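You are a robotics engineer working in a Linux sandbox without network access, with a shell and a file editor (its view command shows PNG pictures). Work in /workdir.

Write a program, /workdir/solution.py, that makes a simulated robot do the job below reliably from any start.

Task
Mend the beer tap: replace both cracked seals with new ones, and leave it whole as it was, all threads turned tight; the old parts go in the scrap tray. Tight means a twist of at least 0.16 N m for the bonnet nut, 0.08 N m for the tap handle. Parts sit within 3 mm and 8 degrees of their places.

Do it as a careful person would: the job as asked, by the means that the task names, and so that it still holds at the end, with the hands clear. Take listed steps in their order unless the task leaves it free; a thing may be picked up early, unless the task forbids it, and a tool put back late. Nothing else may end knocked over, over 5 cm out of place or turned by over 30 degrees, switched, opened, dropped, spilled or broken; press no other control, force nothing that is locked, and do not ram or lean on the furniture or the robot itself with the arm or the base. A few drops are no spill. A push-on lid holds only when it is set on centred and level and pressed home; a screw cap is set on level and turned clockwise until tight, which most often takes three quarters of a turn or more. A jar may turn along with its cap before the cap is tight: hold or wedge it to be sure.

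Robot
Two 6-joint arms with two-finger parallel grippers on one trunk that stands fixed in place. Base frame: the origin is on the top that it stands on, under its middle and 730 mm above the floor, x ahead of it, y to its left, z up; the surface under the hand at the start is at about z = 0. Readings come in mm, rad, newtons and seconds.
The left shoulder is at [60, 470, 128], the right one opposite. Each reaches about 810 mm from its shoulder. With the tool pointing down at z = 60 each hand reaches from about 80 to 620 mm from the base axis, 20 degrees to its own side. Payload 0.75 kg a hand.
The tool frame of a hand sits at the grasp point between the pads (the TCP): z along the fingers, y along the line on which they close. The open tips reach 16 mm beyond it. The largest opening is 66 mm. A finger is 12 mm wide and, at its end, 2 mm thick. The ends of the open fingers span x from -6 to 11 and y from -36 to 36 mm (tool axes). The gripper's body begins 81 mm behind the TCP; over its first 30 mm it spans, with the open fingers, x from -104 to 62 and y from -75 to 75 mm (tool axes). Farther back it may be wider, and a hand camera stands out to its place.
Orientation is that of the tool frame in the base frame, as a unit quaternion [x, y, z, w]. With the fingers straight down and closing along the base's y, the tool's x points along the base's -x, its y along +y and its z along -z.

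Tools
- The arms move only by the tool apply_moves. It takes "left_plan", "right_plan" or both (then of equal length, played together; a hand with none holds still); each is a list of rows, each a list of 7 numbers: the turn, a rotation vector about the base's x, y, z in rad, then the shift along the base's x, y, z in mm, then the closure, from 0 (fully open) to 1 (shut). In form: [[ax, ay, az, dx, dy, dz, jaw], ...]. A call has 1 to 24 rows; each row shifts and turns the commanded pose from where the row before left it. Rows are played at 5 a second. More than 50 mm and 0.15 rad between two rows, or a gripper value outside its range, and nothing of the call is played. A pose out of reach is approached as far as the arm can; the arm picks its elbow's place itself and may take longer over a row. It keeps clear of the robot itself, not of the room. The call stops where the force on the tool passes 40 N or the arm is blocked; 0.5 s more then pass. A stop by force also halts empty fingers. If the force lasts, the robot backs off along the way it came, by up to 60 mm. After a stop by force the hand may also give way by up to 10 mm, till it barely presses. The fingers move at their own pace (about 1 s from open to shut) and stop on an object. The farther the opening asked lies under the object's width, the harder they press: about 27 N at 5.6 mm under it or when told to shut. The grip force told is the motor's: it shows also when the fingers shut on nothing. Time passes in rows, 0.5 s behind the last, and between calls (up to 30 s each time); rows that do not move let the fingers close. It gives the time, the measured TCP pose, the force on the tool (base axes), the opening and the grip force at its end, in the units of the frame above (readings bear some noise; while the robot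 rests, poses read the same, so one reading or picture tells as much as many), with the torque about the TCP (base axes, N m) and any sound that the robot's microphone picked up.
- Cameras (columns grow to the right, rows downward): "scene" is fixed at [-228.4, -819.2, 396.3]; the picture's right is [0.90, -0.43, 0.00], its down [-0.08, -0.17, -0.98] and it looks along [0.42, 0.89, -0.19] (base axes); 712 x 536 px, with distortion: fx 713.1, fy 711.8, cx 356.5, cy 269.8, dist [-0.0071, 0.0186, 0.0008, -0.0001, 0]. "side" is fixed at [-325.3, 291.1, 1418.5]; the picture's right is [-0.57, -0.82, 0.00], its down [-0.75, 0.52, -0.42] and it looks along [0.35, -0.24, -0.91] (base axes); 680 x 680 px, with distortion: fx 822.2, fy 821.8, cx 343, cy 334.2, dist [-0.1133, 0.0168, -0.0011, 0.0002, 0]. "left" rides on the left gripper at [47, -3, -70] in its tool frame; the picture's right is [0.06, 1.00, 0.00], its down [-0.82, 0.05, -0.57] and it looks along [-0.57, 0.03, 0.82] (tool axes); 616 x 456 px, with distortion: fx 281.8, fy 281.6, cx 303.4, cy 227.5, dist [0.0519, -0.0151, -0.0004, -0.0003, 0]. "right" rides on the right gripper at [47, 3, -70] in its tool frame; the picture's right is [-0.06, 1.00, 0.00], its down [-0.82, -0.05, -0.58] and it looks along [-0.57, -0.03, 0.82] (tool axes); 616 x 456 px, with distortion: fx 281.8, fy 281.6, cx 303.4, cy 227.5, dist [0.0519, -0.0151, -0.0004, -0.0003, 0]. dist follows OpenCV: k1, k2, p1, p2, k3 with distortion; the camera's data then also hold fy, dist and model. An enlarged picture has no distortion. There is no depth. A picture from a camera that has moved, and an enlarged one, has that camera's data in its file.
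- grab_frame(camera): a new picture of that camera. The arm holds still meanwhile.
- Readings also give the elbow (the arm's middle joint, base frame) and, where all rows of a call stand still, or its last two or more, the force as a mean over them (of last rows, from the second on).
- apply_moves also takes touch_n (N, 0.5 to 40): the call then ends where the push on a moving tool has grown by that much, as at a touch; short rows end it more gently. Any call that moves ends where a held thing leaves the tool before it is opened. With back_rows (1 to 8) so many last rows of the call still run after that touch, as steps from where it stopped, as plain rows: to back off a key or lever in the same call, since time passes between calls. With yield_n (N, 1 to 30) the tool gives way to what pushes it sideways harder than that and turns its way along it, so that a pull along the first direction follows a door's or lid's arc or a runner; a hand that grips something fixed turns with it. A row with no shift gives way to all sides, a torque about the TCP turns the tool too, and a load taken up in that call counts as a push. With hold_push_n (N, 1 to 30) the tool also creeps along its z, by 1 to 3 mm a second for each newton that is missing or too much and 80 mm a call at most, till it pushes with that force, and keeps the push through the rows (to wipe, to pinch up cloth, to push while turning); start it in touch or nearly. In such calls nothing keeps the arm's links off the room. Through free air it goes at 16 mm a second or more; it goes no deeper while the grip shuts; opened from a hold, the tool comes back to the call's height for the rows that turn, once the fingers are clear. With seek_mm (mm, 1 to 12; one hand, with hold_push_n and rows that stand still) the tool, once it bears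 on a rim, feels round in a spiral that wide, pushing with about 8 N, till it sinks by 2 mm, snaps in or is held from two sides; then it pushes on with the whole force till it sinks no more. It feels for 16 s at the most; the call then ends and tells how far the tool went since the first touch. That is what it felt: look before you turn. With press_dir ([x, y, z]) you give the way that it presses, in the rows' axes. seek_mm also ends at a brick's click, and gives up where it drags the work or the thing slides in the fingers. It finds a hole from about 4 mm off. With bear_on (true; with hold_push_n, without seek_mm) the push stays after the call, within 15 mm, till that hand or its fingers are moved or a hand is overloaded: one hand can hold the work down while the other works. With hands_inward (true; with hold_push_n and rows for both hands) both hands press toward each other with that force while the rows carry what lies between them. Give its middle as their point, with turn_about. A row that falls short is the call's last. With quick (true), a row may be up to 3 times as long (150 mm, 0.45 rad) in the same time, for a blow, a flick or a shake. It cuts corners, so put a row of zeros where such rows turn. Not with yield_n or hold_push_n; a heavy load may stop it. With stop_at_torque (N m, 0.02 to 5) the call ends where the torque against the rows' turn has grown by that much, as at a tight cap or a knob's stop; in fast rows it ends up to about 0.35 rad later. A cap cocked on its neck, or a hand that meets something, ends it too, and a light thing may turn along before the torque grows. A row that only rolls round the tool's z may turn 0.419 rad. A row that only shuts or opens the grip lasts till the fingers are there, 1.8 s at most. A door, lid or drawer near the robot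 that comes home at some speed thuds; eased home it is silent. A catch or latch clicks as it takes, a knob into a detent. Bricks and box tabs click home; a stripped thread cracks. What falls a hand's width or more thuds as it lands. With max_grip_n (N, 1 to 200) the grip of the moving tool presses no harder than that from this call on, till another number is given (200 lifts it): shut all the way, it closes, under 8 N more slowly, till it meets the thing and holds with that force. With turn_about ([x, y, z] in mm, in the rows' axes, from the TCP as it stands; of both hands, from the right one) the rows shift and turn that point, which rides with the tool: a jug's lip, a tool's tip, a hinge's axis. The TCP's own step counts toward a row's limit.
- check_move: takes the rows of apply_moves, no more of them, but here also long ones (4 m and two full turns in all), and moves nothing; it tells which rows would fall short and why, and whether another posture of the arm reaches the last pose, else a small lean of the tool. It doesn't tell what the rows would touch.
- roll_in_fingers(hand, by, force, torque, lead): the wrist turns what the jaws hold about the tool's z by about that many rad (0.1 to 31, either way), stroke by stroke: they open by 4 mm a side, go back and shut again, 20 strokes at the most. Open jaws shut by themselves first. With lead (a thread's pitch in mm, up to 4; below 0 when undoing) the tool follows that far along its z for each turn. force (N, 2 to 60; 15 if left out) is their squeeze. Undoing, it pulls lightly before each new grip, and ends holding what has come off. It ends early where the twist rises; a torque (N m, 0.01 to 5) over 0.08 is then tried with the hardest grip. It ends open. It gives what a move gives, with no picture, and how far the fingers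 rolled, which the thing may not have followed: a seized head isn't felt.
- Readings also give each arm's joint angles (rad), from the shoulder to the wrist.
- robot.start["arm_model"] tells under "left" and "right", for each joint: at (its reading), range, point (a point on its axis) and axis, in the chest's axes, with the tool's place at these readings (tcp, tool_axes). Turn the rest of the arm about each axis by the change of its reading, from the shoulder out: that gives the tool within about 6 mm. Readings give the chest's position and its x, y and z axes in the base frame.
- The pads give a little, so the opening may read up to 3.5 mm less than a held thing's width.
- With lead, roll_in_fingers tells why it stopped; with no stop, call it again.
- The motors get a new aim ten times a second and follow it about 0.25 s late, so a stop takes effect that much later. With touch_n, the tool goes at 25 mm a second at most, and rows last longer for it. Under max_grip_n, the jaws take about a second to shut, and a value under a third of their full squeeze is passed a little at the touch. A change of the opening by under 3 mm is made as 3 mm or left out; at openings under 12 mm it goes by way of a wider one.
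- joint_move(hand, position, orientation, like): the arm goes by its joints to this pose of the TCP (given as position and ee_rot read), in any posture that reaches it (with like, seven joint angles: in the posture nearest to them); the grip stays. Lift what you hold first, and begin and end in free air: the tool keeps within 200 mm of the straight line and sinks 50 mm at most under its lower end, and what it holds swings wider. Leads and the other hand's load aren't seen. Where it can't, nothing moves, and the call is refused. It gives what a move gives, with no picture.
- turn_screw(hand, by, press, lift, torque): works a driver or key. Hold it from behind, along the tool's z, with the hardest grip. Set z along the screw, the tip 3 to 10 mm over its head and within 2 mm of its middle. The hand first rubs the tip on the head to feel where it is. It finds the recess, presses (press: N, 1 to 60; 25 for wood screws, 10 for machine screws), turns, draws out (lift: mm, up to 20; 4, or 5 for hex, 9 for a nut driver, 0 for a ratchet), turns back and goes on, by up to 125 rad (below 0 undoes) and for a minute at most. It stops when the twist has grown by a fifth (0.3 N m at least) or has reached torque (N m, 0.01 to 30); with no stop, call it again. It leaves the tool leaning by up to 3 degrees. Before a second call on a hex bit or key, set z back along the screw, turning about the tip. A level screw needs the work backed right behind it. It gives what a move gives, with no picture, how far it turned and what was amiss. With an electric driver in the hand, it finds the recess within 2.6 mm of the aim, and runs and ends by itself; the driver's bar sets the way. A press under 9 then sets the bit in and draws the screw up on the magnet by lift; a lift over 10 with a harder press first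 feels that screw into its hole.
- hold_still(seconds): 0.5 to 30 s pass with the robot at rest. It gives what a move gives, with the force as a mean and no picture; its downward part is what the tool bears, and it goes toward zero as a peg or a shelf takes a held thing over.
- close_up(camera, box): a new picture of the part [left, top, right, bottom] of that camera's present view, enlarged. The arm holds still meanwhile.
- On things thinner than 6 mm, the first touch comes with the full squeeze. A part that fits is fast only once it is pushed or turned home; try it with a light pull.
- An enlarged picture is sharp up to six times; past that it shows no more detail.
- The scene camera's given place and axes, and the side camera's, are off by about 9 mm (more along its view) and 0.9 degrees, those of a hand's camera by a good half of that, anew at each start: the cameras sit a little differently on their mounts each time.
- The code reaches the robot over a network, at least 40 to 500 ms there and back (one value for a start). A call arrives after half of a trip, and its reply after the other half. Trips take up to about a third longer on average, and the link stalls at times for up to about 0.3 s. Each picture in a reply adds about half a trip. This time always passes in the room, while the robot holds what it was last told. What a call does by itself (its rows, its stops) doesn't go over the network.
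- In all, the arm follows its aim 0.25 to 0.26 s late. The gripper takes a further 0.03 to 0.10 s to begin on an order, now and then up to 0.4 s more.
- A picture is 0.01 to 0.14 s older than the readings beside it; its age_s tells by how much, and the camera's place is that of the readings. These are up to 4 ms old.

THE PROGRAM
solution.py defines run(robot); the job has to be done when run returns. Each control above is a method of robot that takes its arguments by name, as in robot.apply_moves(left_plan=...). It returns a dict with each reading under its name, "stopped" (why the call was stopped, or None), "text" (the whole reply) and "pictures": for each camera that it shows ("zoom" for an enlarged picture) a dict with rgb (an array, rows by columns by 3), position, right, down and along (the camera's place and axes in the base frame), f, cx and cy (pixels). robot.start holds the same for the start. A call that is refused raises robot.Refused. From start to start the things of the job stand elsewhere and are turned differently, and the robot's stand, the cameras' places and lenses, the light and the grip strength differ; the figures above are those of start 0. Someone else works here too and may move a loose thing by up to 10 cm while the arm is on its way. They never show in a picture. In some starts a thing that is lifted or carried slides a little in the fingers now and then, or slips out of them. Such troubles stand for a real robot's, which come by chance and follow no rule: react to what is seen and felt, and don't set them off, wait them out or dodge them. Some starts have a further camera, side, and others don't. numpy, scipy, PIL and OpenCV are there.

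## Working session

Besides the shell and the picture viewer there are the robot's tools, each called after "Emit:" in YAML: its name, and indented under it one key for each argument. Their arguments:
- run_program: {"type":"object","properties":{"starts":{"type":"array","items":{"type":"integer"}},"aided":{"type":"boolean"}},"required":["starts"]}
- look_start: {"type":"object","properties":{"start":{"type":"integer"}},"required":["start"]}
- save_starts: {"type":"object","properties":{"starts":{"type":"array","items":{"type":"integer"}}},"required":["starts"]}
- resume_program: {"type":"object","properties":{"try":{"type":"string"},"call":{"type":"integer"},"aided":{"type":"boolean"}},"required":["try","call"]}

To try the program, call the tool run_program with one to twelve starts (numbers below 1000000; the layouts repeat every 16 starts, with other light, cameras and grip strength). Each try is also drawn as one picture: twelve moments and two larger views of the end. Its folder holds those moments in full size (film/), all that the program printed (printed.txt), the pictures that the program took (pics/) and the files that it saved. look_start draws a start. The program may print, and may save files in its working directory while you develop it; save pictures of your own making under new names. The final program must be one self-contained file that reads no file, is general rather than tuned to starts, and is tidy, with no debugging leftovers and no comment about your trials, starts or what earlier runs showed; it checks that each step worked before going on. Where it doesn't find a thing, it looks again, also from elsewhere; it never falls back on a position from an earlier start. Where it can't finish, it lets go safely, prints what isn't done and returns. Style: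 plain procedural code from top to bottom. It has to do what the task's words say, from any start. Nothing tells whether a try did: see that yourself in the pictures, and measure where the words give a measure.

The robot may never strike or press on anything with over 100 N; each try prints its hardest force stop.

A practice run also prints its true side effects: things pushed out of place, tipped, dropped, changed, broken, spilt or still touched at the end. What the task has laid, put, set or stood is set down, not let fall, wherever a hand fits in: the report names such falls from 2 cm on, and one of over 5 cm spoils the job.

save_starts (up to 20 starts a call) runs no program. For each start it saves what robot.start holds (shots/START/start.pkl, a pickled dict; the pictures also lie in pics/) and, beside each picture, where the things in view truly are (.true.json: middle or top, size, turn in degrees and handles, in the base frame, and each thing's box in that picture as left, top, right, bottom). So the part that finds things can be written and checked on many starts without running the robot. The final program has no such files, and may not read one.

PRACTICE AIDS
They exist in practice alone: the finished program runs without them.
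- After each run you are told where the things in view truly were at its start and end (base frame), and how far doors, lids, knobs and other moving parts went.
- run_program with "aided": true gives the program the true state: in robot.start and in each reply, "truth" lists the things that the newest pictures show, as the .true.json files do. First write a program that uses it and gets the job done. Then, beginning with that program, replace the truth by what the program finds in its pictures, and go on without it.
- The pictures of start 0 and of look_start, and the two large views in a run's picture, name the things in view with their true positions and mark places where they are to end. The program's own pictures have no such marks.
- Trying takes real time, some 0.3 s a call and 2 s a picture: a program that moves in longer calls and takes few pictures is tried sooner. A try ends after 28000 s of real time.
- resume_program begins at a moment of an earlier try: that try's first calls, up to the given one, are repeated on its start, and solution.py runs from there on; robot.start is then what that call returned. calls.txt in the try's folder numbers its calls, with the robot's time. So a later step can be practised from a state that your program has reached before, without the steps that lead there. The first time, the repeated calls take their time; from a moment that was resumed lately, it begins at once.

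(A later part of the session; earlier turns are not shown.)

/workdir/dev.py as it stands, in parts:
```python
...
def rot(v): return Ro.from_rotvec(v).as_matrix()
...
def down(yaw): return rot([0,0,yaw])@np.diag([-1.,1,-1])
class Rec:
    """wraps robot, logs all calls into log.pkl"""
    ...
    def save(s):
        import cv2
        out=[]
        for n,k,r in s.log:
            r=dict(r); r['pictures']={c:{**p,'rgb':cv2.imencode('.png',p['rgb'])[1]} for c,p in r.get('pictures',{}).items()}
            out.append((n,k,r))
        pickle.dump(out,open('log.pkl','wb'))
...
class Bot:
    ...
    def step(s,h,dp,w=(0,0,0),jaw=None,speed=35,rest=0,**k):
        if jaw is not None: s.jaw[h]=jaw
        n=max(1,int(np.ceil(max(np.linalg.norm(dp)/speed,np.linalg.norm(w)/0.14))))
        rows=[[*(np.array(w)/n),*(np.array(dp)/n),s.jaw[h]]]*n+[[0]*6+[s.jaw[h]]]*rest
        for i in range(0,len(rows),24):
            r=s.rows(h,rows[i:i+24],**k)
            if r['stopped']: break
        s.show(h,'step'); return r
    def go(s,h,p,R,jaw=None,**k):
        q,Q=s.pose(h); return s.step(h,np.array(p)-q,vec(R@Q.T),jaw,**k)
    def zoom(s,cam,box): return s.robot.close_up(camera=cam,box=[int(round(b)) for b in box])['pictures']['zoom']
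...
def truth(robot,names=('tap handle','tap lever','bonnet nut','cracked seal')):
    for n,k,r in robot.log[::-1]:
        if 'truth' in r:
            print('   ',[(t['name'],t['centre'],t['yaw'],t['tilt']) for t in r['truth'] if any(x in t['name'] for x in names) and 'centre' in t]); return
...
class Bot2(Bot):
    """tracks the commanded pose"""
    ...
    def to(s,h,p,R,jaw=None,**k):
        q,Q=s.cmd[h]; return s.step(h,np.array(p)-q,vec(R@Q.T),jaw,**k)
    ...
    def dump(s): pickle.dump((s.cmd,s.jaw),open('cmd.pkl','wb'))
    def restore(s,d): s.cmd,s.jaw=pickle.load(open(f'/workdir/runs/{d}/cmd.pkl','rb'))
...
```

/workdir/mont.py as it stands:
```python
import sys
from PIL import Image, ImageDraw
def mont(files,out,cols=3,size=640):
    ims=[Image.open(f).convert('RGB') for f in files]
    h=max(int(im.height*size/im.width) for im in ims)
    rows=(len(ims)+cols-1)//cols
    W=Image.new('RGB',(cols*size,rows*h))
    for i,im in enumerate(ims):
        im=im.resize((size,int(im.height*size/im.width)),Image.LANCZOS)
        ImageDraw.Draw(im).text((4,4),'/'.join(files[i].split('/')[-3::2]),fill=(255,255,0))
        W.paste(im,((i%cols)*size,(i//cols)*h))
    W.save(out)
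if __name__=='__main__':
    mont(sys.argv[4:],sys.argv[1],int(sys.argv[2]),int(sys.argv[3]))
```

Emit:
resume_program:
  try: "runs/009_start14"
  call: 24
  aided: true

```text
start 14: the program ran to its end; ended at 151 s after 53 calls; force stops 0; side effects: tap bonnet is still touched; picture: runs/010_start14/film.png
truly, at the start (base frame, mm): new seal middle [255.0, 259.0, 5.0], turned -88.0 degrees; tap lever middle [175.0, -50.0, 109.0], turned -90.0 degrees; new seal middle [227.0, 92.0, 5.0], turned -49.0 degrees; bonnet nut middle [175.0, -50.0, 103.0], turned -90.0 degrees; tap handle middle [175.0, -50.0, 175.0], turned -90.0 degrees; tap scrap top [193.0, -288.0, 4.0], turned -109.0 degrees; leaflet middle [399.0, -127.0, 133.0], turned -88.0 degrees; scrap tray middle [193.0, -288.0, 13.0], turned -109.0 degrees
truly, at the end (base frame, mm): new seal middle [255.0, 259.0, 5.0], turned -88.0 degrees; tap lever middle [175.0, -50.0, 109.0], turned -85.0 degrees; new seal middle [227.0, 92.0, 5.0], turned -49.0 degrees; bonnet nut middle [175.0, -49.0, 120.0], turned 73.0 degrees; tap handle middle [106.0, -167.0, 35.0], turned 44.0 degrees; cracked seal middle [175.0, -50.0, 93.0], turned -90.0 degrees; tap scrap top [193.0, -288.0, 4.0], turned -109.0 degrees; spares block middle [116.0, 138.0, 8.0], turned -86.0 degrees; leaflet middle [399.0, -127.0, 133.0], turned -88.0 degrees; scrap tray middle [193.0, -288.0, 13.0], turned -109.0 degrees
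 5.51 177.51] F [-3.1, -10.6, -6.0] [0.43, -0.05, -0.05] gap 36.1 32.0 None 
step 126.3 [178.8, -50.4, 108.5] [  0.18   6.23 177.83] F [-2.5, -8.4, -19.3] [0.58, -0.09, -0.02] gap 36.3 32.6 None 
    [('tap lever', [175.0, -50.0, 109.0], -85.0, 0), ('bonnet nut', [175.0, -50.0, 106.0], -107.0, 0), ('tap handle', [106.0, -167.0, 35.0], 44.0, 0)]
    [('tap lever', [175.0, -50.0, 109.0], -85.0, 0), ('bonnet nut', [175.0, -50.0, 106.0], -107.0, 0)]
step 127.5 [178.8, -50.5, 108.4] [  0.18   6.23 177.83] F [4.3, 11.9, 0.8] [-0.24, 0.17, -0.02] gap 36.3 32.8 None 
back 130.8 [179.7, -48.8, 106.5] [-2.52 -1.15 -1.37] F [1.7, 8.2, -3.1] [0.33, 0.05, 0.0] gap 49.4 0.0 None 
turned 133.6 [178.5, -50.4, 107.7] [ -0.18   5.51 177.51] F [-3.1, -13.1, -5.6] [0.75, -0.07, -0.04] gap 36.1 33.1 None 
step 134.6 [178.9, -50.2, 109.8] [  0.     6.4  177.71] F [-1.9, -10.4, -18.2] [0.66, -0.13, -0.01] gap 36.3 32.9 None 
    [('tap lever', [175.0, -50.0, 109.0], -85.0, 0), ('bonnet nut', [175.0, -50.0, 107.0], 73.0, 0)]
step 135.7 [179.0, -50.2, 109.7] [  0.     6.4  177.71] F [1.3, 2.2, -1.5] [-0.08, 0.16, 0.02] gap 36.3 32.9 None 
back 138.5 [179.2, -48.3, 107.6] [-2.52 -1.26 -1.49] F [4.5, 15.6, 0.1] [-0.32, 0.12, 0.01] gap 49.4 0.0 None 
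turned 141.3 [179.3, -50.5, 108.8] [ -0.18   5.16 177.86] F [-1.1, -8.6, -3.6] [0.38, -0.06, -0.08] gap 36.1 33.2 None 
step 142.3 [179.1, -50.3, 110.4] [  0.18   6.24 178.06] F [-3.7, -10.5, -19.9] [0.62, -0.11, 0.02] gap 36.3 33.0 None 
    [('tap lever', [175.0, -50.0, 109.0], -85.0, 0), ('bonnet nut', [175.0, -50.0, 108.0], -107.0, 0), ('tap handle', [106.0, -167.0, 35.0], 44.0, 0)]
    [('tap lever', [175.0, -50.0, 109.0], -85.0, 0), ('bonnet nut', [175.0, -50.0, 108.0], -107.0, 0)]
step 143.5 [179.1, -50.4, 110.4] [  0.18   6.24 178.06] F [0.8, 3.8, -0.8] [-0.15, 0.13, -0.03] gap 36.3 32.8 None 
back 146.3 [179.1, -48.7, 108.3] [-2.41 -1.26 -1.49] F [4.5, 14.4, -0.3] [-0.29, 0.23, -0.02] gap 49.4 0.0 None 
turned 149.3 [178.5, -50.3, 115.2] [ -0.36   4.63 177.99] F [-1.3, -4.1, -0.9] [0.05, 0.08, -0.04] gap 36.1 33.2 None 
step 150.4 [178.9, -49.6, 120.8] [ -0.18   5.17 177.98] F [-2.2, -8.6, -3.7] [0.38, 0.0, -0.06] gap 36.1 33.5 None 
    [('tap lever', [175.0, -50.0, 109.0], -85.0, 1), ('bonnet nut', [175.0, -49.0, 120.0], 73.0, 4)]
    [('tap lever', [175.0, -50.0, 109.0], -85.0, 1), ('bonnet nut', [175.0, -49.0, 120.0], 73.0, 4), ('tap handle', [106.0, -167.0, 35.0], 44.0, 0), ('cracked seal', [175.0, -50.0, 93.0], -90.0, 0)]
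```

```bash
cd /workdir; grep -v 'TXT \[\]' runs/010_start14/printed.txt | head -34| cut -c1-200; python3 mont.py tmp/m.png 4 480 $(ls runs/010_start14/pics/*zoom.png| tail -n 12)
```

```text
step 73.6 [177.7, -47.5, 221.1] [ -1.76   2.44 113.49] F [0.1, 0.2, -4.2] [0.27, -0.06, 0.0] gap 26.2 19.3 None 
step 76.2 [179.3, -46.6, 220.8] [-2.59 -0.12 44.66] F [1.4, 3.5, -2.7] [0.3, 0.04, 0.08] gap 26.2 19.1 None 
step 78.4 [114.5, -165.6, 228.3] [-1.83 -1.95 -1.03] F [1.7, 10.7, 2.1] [0.33, 0.06, 0.04] gap 26.2 19.1 None 
step 80.2 [113.1, -167.9, 83.5] [-0.92 -1.95 -1.15] F [0.4, 1.2, 4.1] [-0.29, 0.16, -0.03] gap 26.2 19.2 None 
step 81.2 [113.2, -167.6, 77.0] [-1.37 -1.83 -1.26] F [0.5, 0.7, 4.0] [-0.29, 0.09, -0.01] gap 26.2 18.9 None 
step 82.4 [113.1, -167.4, 73.4] [-1.37 -1.83 -1.26] F [-0.1, 0.9, 4.5] [-0.31, 0.06, -0.04] gap 26.2 19.2 None 
step 83.5 [113.3, -167.8, 71.3] [-1.37 -1.83 -1.26] F [0.4, 0.4, 3.6] [-0.35, 0.06, -0.03] gap 26.2 18.9 None 
step 84.5 [113.0, -167.8, 67.1] [-1.37 -1.83 -1.26] F [-0.6, 1.2, 4.4] [-0.32, 0.07, -0.05] gap 26.2 19.0 None 
step 85.5 [113.1, -167.7, 64.0] [-1.37 -1.83 -1.15] F [0.5, 0.1, 4.2] [-0.31, 0.08, -0.04] gap 26.2 19.0 None 
step 86.5 [113.1, -167.8, 61.5] [-1.37 -1.83 -1.15] F [0.6, 1.4, 3.8] [-0.3, 0.08, -0.03] gap 26.2 19.3 None 
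step 87.5 [113.1, -167.9, 58.8] [-1.37 -1.83 -1.15] F [0.8, 0.0, 5.1] [-0.27, 0.09, -0.05] gap 26.2 19.1 None 
step 88.6 [113.1, -168.0, 56.4] [-1.37 -1.83 -1.15] F [0.1, 1.2, 7.3] [-0.29, 0.18, -0.04] gap 26.2 18.9 None 
step 90.4 [113.0, -167.9, 56.4] [-1.37 -1.83 -1.15] F [-0.4, -1.1, -0.4] [0.17, -0.07, 0.04] gap 39.1 0.0 None 
    [('tap lever', [175.0, -50.0, 109.0], -85.0, 0), ('bonnet nut', [175.0, -50.0, 103.0], -90.0, 0), ('tap handle', [106.0, -167.0, 35.0], 44.0, 0)]
step 92.0 [113.3, -169.9, 175.6] [-2.41 -1.83 -1.49] F [-0.5, 1.6, -5.6] [0.22, -0.13, 0.01] gap 39.1 0.1 None 
step 93.6 [175.7, -50.7, 192.0] [-1.37 -1.95 -1.15] F [-2.6, -12.2, -5.0] [0.33, 0.02, -0.03] gap 56.2 0.0 None 
step 96.6 [177.2, -47.9, 118.7] [-1.03 -2.06 -0.92] F [0.0, 0.6, 4.5] [-0.27, 0.17, -0.05] gap 56.2 0.1 None 
step 97.7 [178.4, -48.2, 113.1] [-1.37 -1.72 -1.37] F [-0.4, -1.6, 4.0] [-0.32, -0.03, 0.02] gap 56.2 0.0 None 
    [('tap lever', [175.0, -50.0, 109.0], -85.0, 0), ('bonnet nut', [175.0, -50.0, 103.0], -90.0, 0), ('tap handle', [106.0, -167.0, 35.0], 44.0, 0)]
turned 101.0 [178.4, -50.5, 111.7] [ -0.36   4.63 177.76] F [-3.6, -14.3, -0.7] [0.82, 0.0, -0.12] gap 36.1 29.7 None 
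step 102.0 [178.3, -50.4, 111.8] [ -0.18   5.52 177.85] F [-2.5, -10.8, -9.4] [0.72, -0.04, -0.06] gap 36.1 29.6 None 
    [('tap lever', [175.0, -50.0, 109.0], -85.0, 0), ('bonnet nut', [175.0, -50.0, 104.0], 73.0, 0)]
step 103.1 [178.4, -50.4, 111.8] [ -0.18   5.52 177.85] F [1.3, 1.7, 6.7] [-0.26, 0.27, -0.08] gap 36.1 30.0 None 
back 106.3 [178.9, -49.6, 104.4] [-2.86 -1.03 -1.6 ] F [0.3, -1.5, -3.8] [0.33, 0.04, -0.01] gap 49.2 0.1 None 
turned 109.1 [179.4, -50.3, 105.7] [ -0.18   5.69 177.5 ] F [-2.4, -12.5, -4.9] [0.56, -0.03, -0.05] gap 36.1 32.1 None 
step 110.2 [179.1, -50.5, 106.6] [  0.     6.23 177.83] F [-2.1, -8.8, -19.2] [0.62, -0.12, -0.03] gap 36.3 33.2 None 
    [('tap lever', [175.0, -50.0, 109.0], -85.0, 0), ('bonnet nut', [175.0, -50.0, 105.0], -107.0, 0), ('tap handle', [106.0, -167.0, 35.0], 44.0, 0)]
    [('tap lever', [175.0, -50.0, 109.0], -85.0, 0), ('bonnet nut', [175.0, -50.0, 105.0], -107.0, 0)]
step 111.4 [179.1, -50.5, 106.6] [  0.     6.23 177.83] F [1.4, 2.8, -1.7] [-0.08, 0.16, -0.03] gap 36.3 33.4 None 
back 114.2 [179.0, -48.5, 104.9] [-2.41 -1.15 -1.6 ] F [4.3, 14.5, -0.2] [-0.27, 0.1, -0.04] gap 49.4 0.1 None 
turned 117.0 [179.2, -50.5, 106.2] [ -0.36   5.16 177.63] F [-2.1, -9.0, -5.9] [0.45, -0.12, -0.09] gap 36.1 32.4 None 
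step 118.0 [179.5, -50.3, 107.8] [ -0.18   5.7  177.85] F [-2.8, -8.1, -20.3] [0.59, -0.18, -0.01] gap 36.3 33.1 None 
    [('tap lever', [175.0, -50.0, 109.0], -85.0, 0), ('bonnet nut', [175.0, -50.0, 105.0], 73.0, 0)]
step 119.0 [179.5, -50.3, 107.8] [ -0.18   5.7  177.85] F [2.0, 4.8, -0.1] [-0.21, 0.22, -0.08] gap 36.1 33.5 None 
```

View /workdir/tmp/m.png

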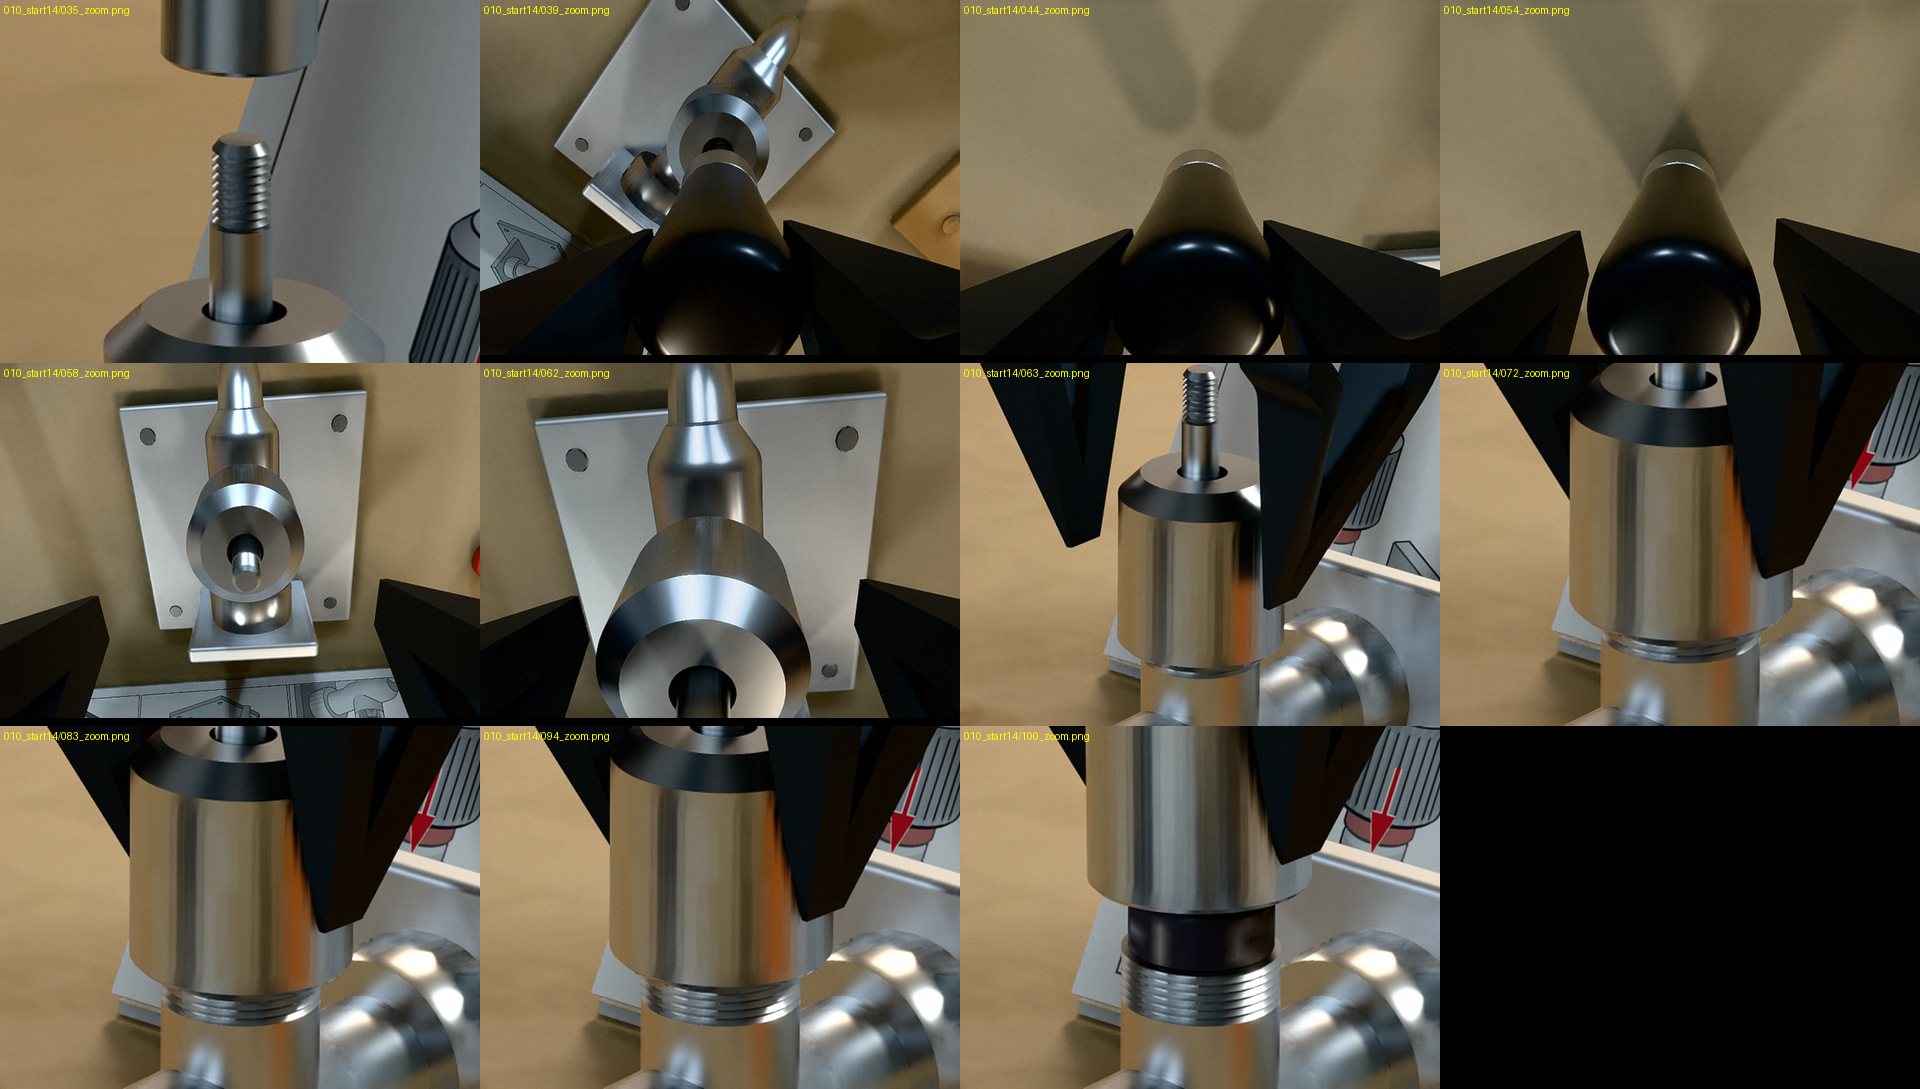

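```bash
cd /workdir
cat > solution.py <<'E'
import sys; sys.path.insert(0,'/workdir')
from dev import *
def run(robot):
    robot=Rec(robot); B=Bot2(robot); B.restore('010_start14')
    try: main(robot,B)
    finally: robot.save(); B.dump()
T=np.array([175,-50,0.])
def main(robot,B):
    h='right'
    E=rot(np.radians([1.2,1.6,1.3])); off=np.array([-3,-3,-2.])
    def at(p,yaw,n=1,tilt=0,**k):
        R=E.T@down(yaw)@rot([0,tilt,0])
        B.to(h,np.array(p)-off,R,rest=1,**k)
        for i in range(n): B.go(h,np.array(p)-off,R,rest=1)
    def look(z=150,w=24):
        u,v=385,325+(140-z)*0.71
        B.zoom('scene',[u-w,v-w*.75,u+w,v+w*.75]); truth(robot,('handle','lever','nut','crack'))
    B.jaw[h]=1
    B.step(h,[0,0,60],speed=5)
    print([t for t in B.r['truth'] if 'crack' in t['name']])
    look(118,36)
    at(T+[0,0,185],2.0,n=0); at(T+[0,0,185],0.8,n=0)
    B.zoom(h,[150,20,450,242])
    at([180,-160,185],0.8,n=0)
    # look under the nut
    at([180,-160,40],0.8,n=1)
    for i in range(7):
        B.step(h,[0,0,-3],rest=1)
    B.step(h,[0,0,0],jaw=0.1,rest=2)
    B.step(h,[0,0,40]); B.zoom(h,[150,20,450,242]); truth(robot,('handle','lever','nut','crack'))
    B.step(h,[0,0,110])
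    for p,yaw,tilt in (([0,-40,150],1.57,0),([0,0,160],0,0),([0,0,125],0,0),([0,0,125],1.57,0)):
        at(T+p,yaw,n=0,tilt=tilt,jaw=0)
        B.zoom(h,[170,60,450,267])
    truth(robot,('handle','lever','nut','crack'))
    print([t for t in B.r['truth'] if 'crack' in t['name']])
E
```

```text
(no output)
```

Emit:
resume_program:
  try: "runs/010_start14"
  call: 77
  aided: true

```text
start 14: the program ran to its end; ended at 186 s after 27 calls; force stops 0; side effects: none; picture: runs/011_start14/film.png
truly, at the start (base frame, mm): new seal middle [255.0, 259.0, 5.0], turned -88.0 degrees; tap lever middle [175.0, -50.0, 109.0], turned -90.0 degrees; new seal middle [227.0, 92.0, 5.0], turned -49.0 degrees; bonnet nut middle [175.0, -50.0, 103.0], turned -90.0 degrees; tap handle middle [175.0, -50.0, 175.0], turned -90.0 degrees; tap scrap top [193.0, -288.0, 4.0], turned -109.0 degrees; leaflet middle [399.0, -127.0, 133.0], turned -88.0 degrees; scrap tray middle [193.0, -288.0, 13.0], turned -109.0 degrees
truly, at the end (base frame, mm): new seal middle [255.0, 259.0, 5.0], turned -88.0 degrees; tap lever middle [175.0, -50.0, 109.0], turned -85.0 degrees; new seal middle [227.0, 92.0, 5.0], turned -49.0 degrees; bonnet nut middle [180.0, -154.0, 20.0], turned -61.0 degrees; tap handle middle [106.0, -167.0, 35.0], turned 44.0 degrees; cracked seal middle [175.0, -50.0, 93.0], turned -90.0 degrees; cracked seal middle [175.0, -50.0, 113.0], turned -93.0 degrees; tap scrap top [193.0, -288.0, 4.0], turned -109.0 degrees; spares block middle [116.0, 138.0, 8.0], turned -86.0 degrees; leaflet middle [399.0, -127.0, 133.0], turned -88.0 degrees; scrap tray middle [193.0, -288.0, 13.0], turned -109.0 degrees
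 36.0 33.0 None 
step 162.6 [182.0, -160.3, 47.3] [-1.41 -0.82 44.66] F [1.3, 1.5, 4.3] [-0.27, 0.18, -0.05] gap 36.0 33.5 None 
step 163.6 [183.2, -158.7, 40.7] [-1.76 -1.06 44.56] F [-1.0, -3.1, 2.8] [-0.26, 0.18, -0.07] gap 36.0 33.1 None 
step 164.6 [183.7, -157.4, 39.2] [-1.65 -1.18 44.56] F [-0.5, -0.1, 4.1] [-0.27, 0.2, -0.04] gap 36.0 32.6 None 
step 165.7 [183.7, -156.7, 36.2] [-1.65 -1.18 44.66] F [0.6, 0.5, 3.8] [-0.28, 0.18, -0.04] gap 36.0 32.8 None 
step 166.7 [183.4, -156.4, 33.7] [-1.53 -1.29 44.56] F [0.9, 1.7, 4.1] [-0.33, 0.18, -0.07] gap 36.0 32.6 None 
step 167.7 [183.3, -157.1, 29.9] [-1.65 -1.18 44.66] F [-1.1, -2.5, 3.1] [-0.21, 0.22, -0.06] gap 36.0 33.1 None 
step 168.7 [183.4, -156.1, 28.6] [-1.65 -1.29 44.66] F [0.9, 0.6, 4.3] [-0.27, 0.22, -0.08] gap 36.0 33.0 None 
step 169.8 [183.4, -156.5, 26.0] [-1.65 -1.29 44.66] F [0.3, -2.0, 6.4] [-0.23, 0.11, -0.08] gap 36.0 33.1 None 
step 170.8 [183.8, -155.5, 25.4] [-1.29 -1.53 44.56] F [-1.1, -2.2, 12.9] [-0.36, 0.08, -0.12] gap 36.0 32.9 None 
step 173.2 [183.7, -155.3, 25.4] [-1.29 -1.53 44.56] F [1.5, 3.2, 0.3] [-0.24, 0.18, -0.04] gap 58.9 0.1 None 
step 174.3 [182.3, -159.7, 52.3] [-2.7  -0.35 44.55] F [0.1, 0.8, -7.4] [0.2, -0.15, 0.08] gap 58.9 0.1 None 
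    [('tap lever', [175.0, -50.0, 109.0], -85.0, 0), ('bonnet nut', [180.0, -154.0, 20.0], -61.0, 0), ('tap handle', [106.0, -167.0, 35.0], 44.0, 0)]
step 175.9 [182.7, -157.0, 160.9] [-2.82 -0.35 44.55] F [0.7, 1.5, -6.5] [0.19, -0.17, 0.04] gap 58.9 0.1 None 
step 177.9 [178.9, -91.8, 153.6] [-1.65  0.51 88.54] F [-2.4, -10.2, -3.3] [0.29, -0.14, 0.02] gap 66.0 0.0 None 
step 181.3 [178.4, -50.8, 163.4] [-1.26 -1.95 -1.03] F [-2.8, -11.4, -4.6] [0.34, 0.03, 0.04] gap 66.0 0.2 None 
step 182.7 [177.9, -50.3, 132.5] [-1.03 -1.95 -1.15] F [1.2, 0.6, 3.9] [-0.29, 0.17, 0.01] gap 66.0 0.0 None 
step 186.1 [176.4, -50.0, 129.2] [-1.52  0.25 88.86] F [-2.4, -7.8, -0.1] [0.29, -0.22, 0.03] gap 66.0 0.0 None 
    [('tap lever', [175.0, -50.0, 109.0], -85.0, 0), ('bonnet nut', [180.0, -154.0, 20.0], -61.0, 0), ('tap handle', [106.0, -167.0, 35.0], 44.0, 0), ('cracked seal', [175.0, -50.0, 93.0], -90.0, 0), ('cracked seal', [175.0, -50.0, 113.0], -93.0, 0)]
[{'name': 'cracked seal', 'centre': [175.0, -50.0, 93.0], 'size': [25.0, 25.0, 10.0], 'yaw': -90.0, 'tilt': 0, 'foot_top_z': [88.0, 98.0]}, {'name': 'cracked seal', 'centre': [175.0, -50.0, 113.0], 'size': [25.0, 25.0, 10.0], 'yaw': -93.0, 'tilt': 0, 'foot_top_z': [108.0, 118.0]}]
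```

```bash
cd /workdir; tail -3 runs/010_start14/calls.txt; grep -v 'TXT \[\]' runs/011_start14/printed.txt | head -14| cut -c1-400; python3 mont.py tmp/m.png 3 616 $(ls runs/011_start14/pics/*zoom.png| tail -n 7)
```

```text
75 149.3 s apply_moves
76 150.4 s apply_moves
77 150.5 s close_up
step 153.6 [178.9, -47.6, 171.2] [  0.18   6.77 178.04] F [1.0, 3.2, -6.9] [0.35, 0.02, -0.03] gap 36.1 33.2 None 
[{'name': 'cracked seal', 'centre': [175.0, -50.0, 93.0], 'size': [25.0, 25.0, 10.0], 'yaw': -90.0, 'tilt': 0, 'foot_top_z': [88.0, 98.0]}]
    [('tap lever', [175.0, -50.0, 109.0], -85.0, 0), ('bonnet nut', [175.0, -48.0, 171.0], 74.0, 5), ('tap handle', [106.0, -167.0, 35.0], 44.0, 0), ('cracked seal', [175.0, -50.0, 93.0], -90.0, 0), ('cracked seal', [175.0, -50.0, 113.0], -93.0, 0)]
step 156.4 [178.9, -47.1, 180.1] [ -2.17   2.85 113.73] F [3.4, 11.4, 0.9] [-0.03, 0.02, -0.01] gap 36.0 33.1 None 
step 159.0 [179.7, -47.4, 180.0] [-2.7   0.   44.81] F [1.8, 6.2, -3.4] [0.25, -0.02, 0.03] gap 36.0 33.1 None 
step 160.8 [181.4, -156.5, 186.4] [-2.35  0.   44.66] F [3.8, 11.7, 2.4] [-0.28, 0.15, -0.04] gap 36.0 33.0 None 
step 162.6 [182.0, -160.3, 47.3] [-1.41 -0.82 44.66] F [1.3, 1.5, 4.3] [-0.27, 0.18, -0.05] gap 36.0 33.5 None 
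step 163.6 [183.2, -158.7, 40.7] [-1.76 -1.06 44.56] F [-1.0, -3.1, 2.8] [-0.26, 0.18, -0.07] gap 36.0 33.1 None 
step 164.6 [183.7, -157.4, 39.2] [-1.65 -1.18 44.56] F [-0.5, -0.1, 4.1] [-0.27, 0.2, -0.04] gap 36.0 32.6 None 
step 165.7 [183.7, -156.7, 36.2] [-1.65 -1.18 44.66] F [0.6, 0.5, 3.8] [-0.28, 0.18, -0.04] gap 36.0 32.8 None 
step 166.7 [183.4, -156.4, 33.7] [-1.53 -1.29 44.56] F [0.9, 1.7, 4.1] [-0.33, 0.18, -0.07] gap 36.0 32.6 None 
step 167.7 [183.3, -157.1, 29.9] [-1.65 -1.18 44.66] F [-1.1, -2.5, 3.1] [-0.21, 0.22, -0.06] gap 36.0 33.1 None 
step 168.7 [183.4, -156.1, 28.6] [-1.65 -1.29 44.66] F [0.9, 0.6, 4.3] [-0.27, 0.22, -0.08] gap 36.0 33.0 None 
step 169.8 [183.4, -156.5, 26.0] [-1.65 -1.29 44.66] F [0.3, -2.0, 6.4] [-0.23, 0.11, -0.08] gap 36.0 33.1 None 
```

View /workdir/tmp/m.png

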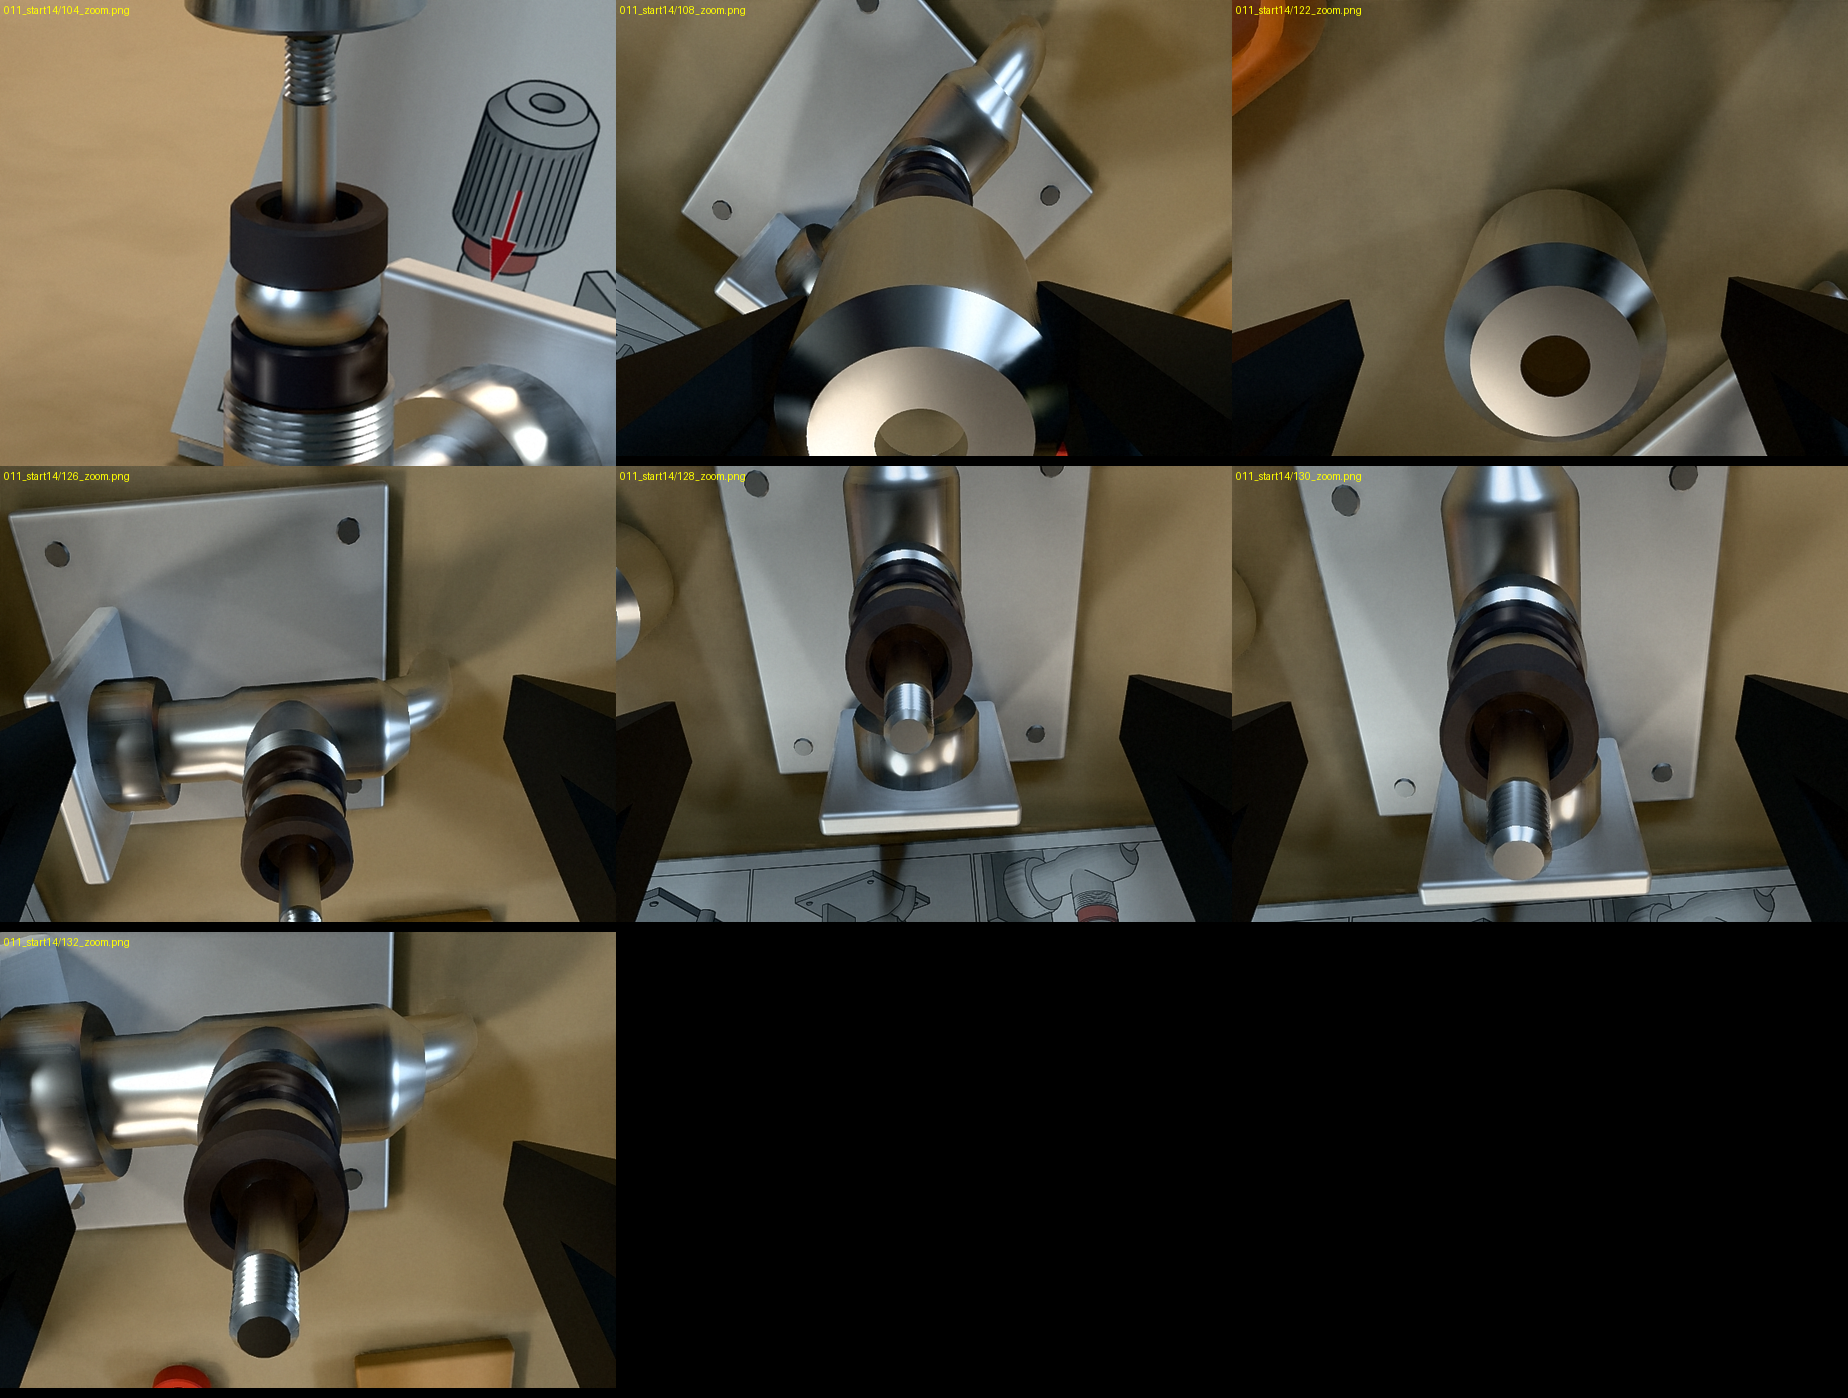

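```bash
cd /workdir; tail -1 runs/011_start14/calls.txt; cat > solution.py <<'E'
import sys; sys.path.insert(0,'/workdir')
from dev import *
def run(robot):
    robot=Rec(robot); B=Bot2(robot); B.restore('011_start14')
    try: main(robot,B)
    finally: robot.save(); B.dump()
T=np.array([175,-50,0.])
def main(robot,B):
    h='right'
    E=rot(np.radians([1.2,1.6,1.3])); off=np.array([-3,-1,-2.])
    def at(p,yaw,n=1,tilt=0,**k):
        R=E.T@down(yaw)@rot([0,tilt,0])
        B.to(h,np.array(p)-off,R,rest=1,**k)
        for i in range(n): B.go(h,np.array(p)-off,R,rest=1)
    def look(z=150,w=24):
        u,v=385,325+(140-z)*0.71
        B.zoom('scene',[u-w,v-w*.75,u+w,v+w*.75]); tr()
    def tr(): truth(robot,('lever','crack'))
    at(T+[0,0,124],1.57,jaw=0.4,n=2)
    B.step(h,[0,0,0],jaw=1,max_grip_n=10,rest=2)
    look(118,36); B.zoom(h,[170,60,450,267])
    B.step(h,[0,0,55],speed=6); tr()
    B.zoom(h,[170,60,450,267])
    at([193,-288,180],1.57,n=0); at([193,-288,24],1.57,n=1)
    B.step(h,[0,0,0],jaw=0.4,rest=2);B.step(h,[0,0,60]); B.zoom(h,[170,60,450,267]); tr()
    at([193,-288,180],1.57,n=0); at(T+[0,0,175],1.57,n=0)
    at(T+[0,0,136],1.57,n=2,jaw=.6)
    B.zoom(h,[170,60,450,267])
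    B.step(h,[0,0,0],jaw=1,max_grip_n=20,rest=2)
    B.zoom(h,[170,60,450,267])
    B.step(h,[0,0,45],speed=6)
    B.zoom(h,[170,60,450,267]); look(125,36)
E
```

```text
104 186.2 s close_up
```

Emit:
resume_program:
  try: "runs/011_start14"
  call: 104
  aided: true

```text
start 14: the program ran to its end; ended at 215 s after 25 calls; force stops 0; side effects: tap lever is still touched; picture: runs/012_start14/film.png
truly, at the start (base frame, mm): new seal middle [255.0, 259.0, 5.0], turned -88.0 degrees; tap lever middle [175.0, -50.0, 109.0], turned -90.0 degrees; new seal middle [227.0, 92.0, 5.0], turned -49.0 degrees; bonnet nut middle [175.0, -50.0, 103.0], turned -90.0 degrees; tap handle middle [175.0, -50.0, 175.0], turned -90.0 degrees; tap scrap top [193.0, -288.0, 4.0], turned -109.0 degrees; leaflet middle [399.0, -127.0, 133.0], turned -88.0 degrees; scrap tray middle [193.0, -288.0, 13.0], turned -109.0 degrees
truly, at the end (base frame, mm): new seal middle [255.0, 259.0, 5.0], turned -88.0 degrees; tap lever middle [175.0, -51.0, 145.0], turned -85.0 degrees; new seal middle [227.0, 92.0, 5.0], turned -49.0 degrees; bonnet nut middle [180.0, -154.0, 20.0], turned -61.0 degrees; tap handle middle [106.0, -167.0, 35.0], turned 44.0 degrees; cracked seal middle [175.0, -50.0, 93.0], turned -90.0 degrees; cracked seal middle [193.0, -286.0, 9.0], turned -93.0 degrees; tap scrap top [193.0, -288.0, 4.0], turned -109.0 degrees; leaflet middle [399.0, -127.0, 133.0], turned -88.0 degrees; spares block middle [116.0, 138.0, 8.0], turned -86.0 degrees; scrap tray middle [193.0, -288.0, 13.0], turned -109.0 degrees
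step 187.3 [176.9, -50.8, 128.7] [-1.9   0.38 88.86] F [1.4, 4.7, 2.3] [-0.07, -0.11, -0.01] gap 40.0 0.0 None 
step 188.3 [177.1, -49.6, 127.9] [-1.65  0.   88.86] F [0.2, 1.3, 4.9] [-0.28, 0.17, -0.08] gap 40.0 0.0 None 
step 189.3 [179.9, -49.6, 125.8] [-2.28 -0.63 88.53] F [1.3, 2.8, 3.8] [-0.28, 0.22, -0.02] gap 40.0 0.0 None 
step 191.6 [180.1, -49.6, 125.0] [-2.41 -0.63 88.53] F [-0.7, -2.9, 2.6] [0.0, -0.03, 0.01] gap 24.4 8.0 None 
    [('tap lever', [175.0, -50.0, 110.0], -84.0, 0), ('cracked seal', [175.0, -50.0, 93.0], -90.0, 0), ('cracked seal', [176.0, -50.0, 113.0], -92.0, 0)]
step 194.5 [179.9, -49.0, 165.9] [-3.42  0.89 88.27] F [1.4, 3.5, -5.9] [0.26, -0.18, 0.01] gap 24.4 8.5 None 
    [('tap lever', [175.0, -51.0, 110.0], -85.0, 2), ('cracked seal', [175.0, -50.0, 93.0], -90.0, 0), ('cracked seal', [176.0, -50.0, 154.0], -92.0, 1)]
step 196.9 [195.7, -287.7, 185.4] [-1.65  0.38 89.02] F [4.4, 7.5, 0.9] [0.22, -0.28, 0.01] gap 24.4 8.1 None 
step 198.8 [195.4, -289.8, 34.0] [-1.27  0.   88.86] F [0.5, 0.0, 5.0] [-0.21, 0.22, -0.07] gap 24.4 8.0 None 
step 199.8 [196.1, -287.3, 26.0] [-1.9  -0.25 88.53] F [0.8, 0.8, 4.4] [-0.18, 0.24, -0.08] gap 24.4 8.0 None 
step 202.0 [196.2, -287.3, 26.0] [-2.16 -0.25 88.37] F [-2.0, -3.7, 1.2] [0.13, 0.01, -0.05] gap 39.4 0.1 None 
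step 203.1 [195.4, -289.0, 77.3] [-2.54  0.63 88.53] F [0.4, 1.5, -6.0] [0.1, -0.19, 0.09] gap 39.4 0.1 None 
    [('tap lever', [175.0, -51.0, 110.0], -85.0, 2), ('cracked seal', [175.0, -50.0, 93.0], -90.0, 0), ('cracked seal', [193.0, -286.0, 9.0], -93.0, 0)]
step 204.7 [195.2, -289.3, 182.5] [-1.9   0.89 88.86] F [0.9, 0.4, -5.7] [0.15, -0.25, 0.06] gap 39.4 0.1 None 
step 206.9 [177.4, -53.4, 178.4] [-2.16  0.25 89.02] F [-2.7, -12.2, -3.4] [0.29, -0.16, 0.04] gap 39.4 0.0 None 
step 208.1 [176.8, -51.3, 141.7] [-1.65  0.25 89.18] F [-0.5, -2.0, 1.9] [-0.16, -0.07, 0.02] gap 27.4 0.1 None 
step 209.1 [179.0, -49.7, 138.5] [-1.9   0.   88.53] F [-0.5, -1.7, 3.3] [-0.26, 0.21, 0.01] gap 27.4 0.1 None 
step 210.2 [178.1, -48.7, 137.8] [-2.41 -0.38 88.53] F [0.7, -1.4, 3.4] [-0.28, 0.19, -0.01] gap 27.4 0.1 None 
step 212.6 [178.0, -48.8, 136.2] [-2.41 -0.38 88.53] F [-1.3, -6.0, -0.1] [0.22, -0.08, 0.01] gap 7.5 24.4 None 
step 214.9 [178.9, -48.2, 171.0] [-3.3   0.63 88.36] F [0.5, -1.7, -5.6] [0.29, -0.06, 0.04] gap 7.5 23.9 None 
    [('tap lever', [175.0, -51.0, 145.0], -85.0, 1), ('cracked seal', [175.0, -50.0, 93.0], -90.0, 0)]
```

```bash
cd /workdir; tail -1 runs/012_start14/calls.txt; grep -v 'TXT \[\]' runs/012_start14/printed.txt | head -9| cut -c1-400; python3 mont.py tmp/m.png 4 480 $(ls runs/012_start14/pics/*zoom.png| tail -n 8)
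```

```text
129 215.2 s close_up
step 187.3 [176.9, -50.8, 128.7] [-1.9   0.38 88.86] F [1.4, 4.7, 2.3] [-0.07, -0.11, -0.01] gap 40.0 0.0 None 
step 188.3 [177.1, -49.6, 127.9] [-1.65  0.   88.86] F [0.2, 1.3, 4.9] [-0.28, 0.17, -0.08] gap 40.0 0.0 None 
step 189.3 [179.9, -49.6, 125.8] [-2.28 -0.63 88.53] F [1.3, 2.8, 3.8] [-0.28, 0.22, -0.02] gap 40.0 0.0 None 
step 191.6 [180.1, -49.6, 125.0] [-2.41 -0.63 88.53] F [-0.7, -2.9, 2.6] [0.0, -0.03, 0.01] gap 24.4 8.0 None 
    [('tap lever', [175.0, -50.0, 110.0], -84.0, 0), ('cracked seal', [175.0, -50.0, 93.0], -90.0, 0), ('cracked seal', [176.0, -50.0, 113.0], -92.0, 0)]
step 194.5 [179.9, -49.0, 165.9] [-3.42  0.89 88.27] F [1.4, 3.5, -5.9] [0.26, -0.18, 0.01] gap 24.4 8.5 None 
    [('tap lever', [175.0, -51.0, 110.0], -85.0, 2), ('cracked seal', [175.0, -50.0, 93.0], -90.0, 0), ('cracked seal', [176.0, -50.0, 154.0], -92.0, 1)]
step 196.9 [195.7, -287.7, 185.4] [-1.65  0.38 89.02] F [4.4, 7.5, 0.9] [0.22, -0.28, 0.01] gap 24.4 8.1 None 
step 198.8 [195.4, -289.8, 34.0] [-1.27  0.   88.86] F [0.5, 0.0, 5.0] [-0.21, 0.22, -0.07] gap 24.4 8.0 None 
```

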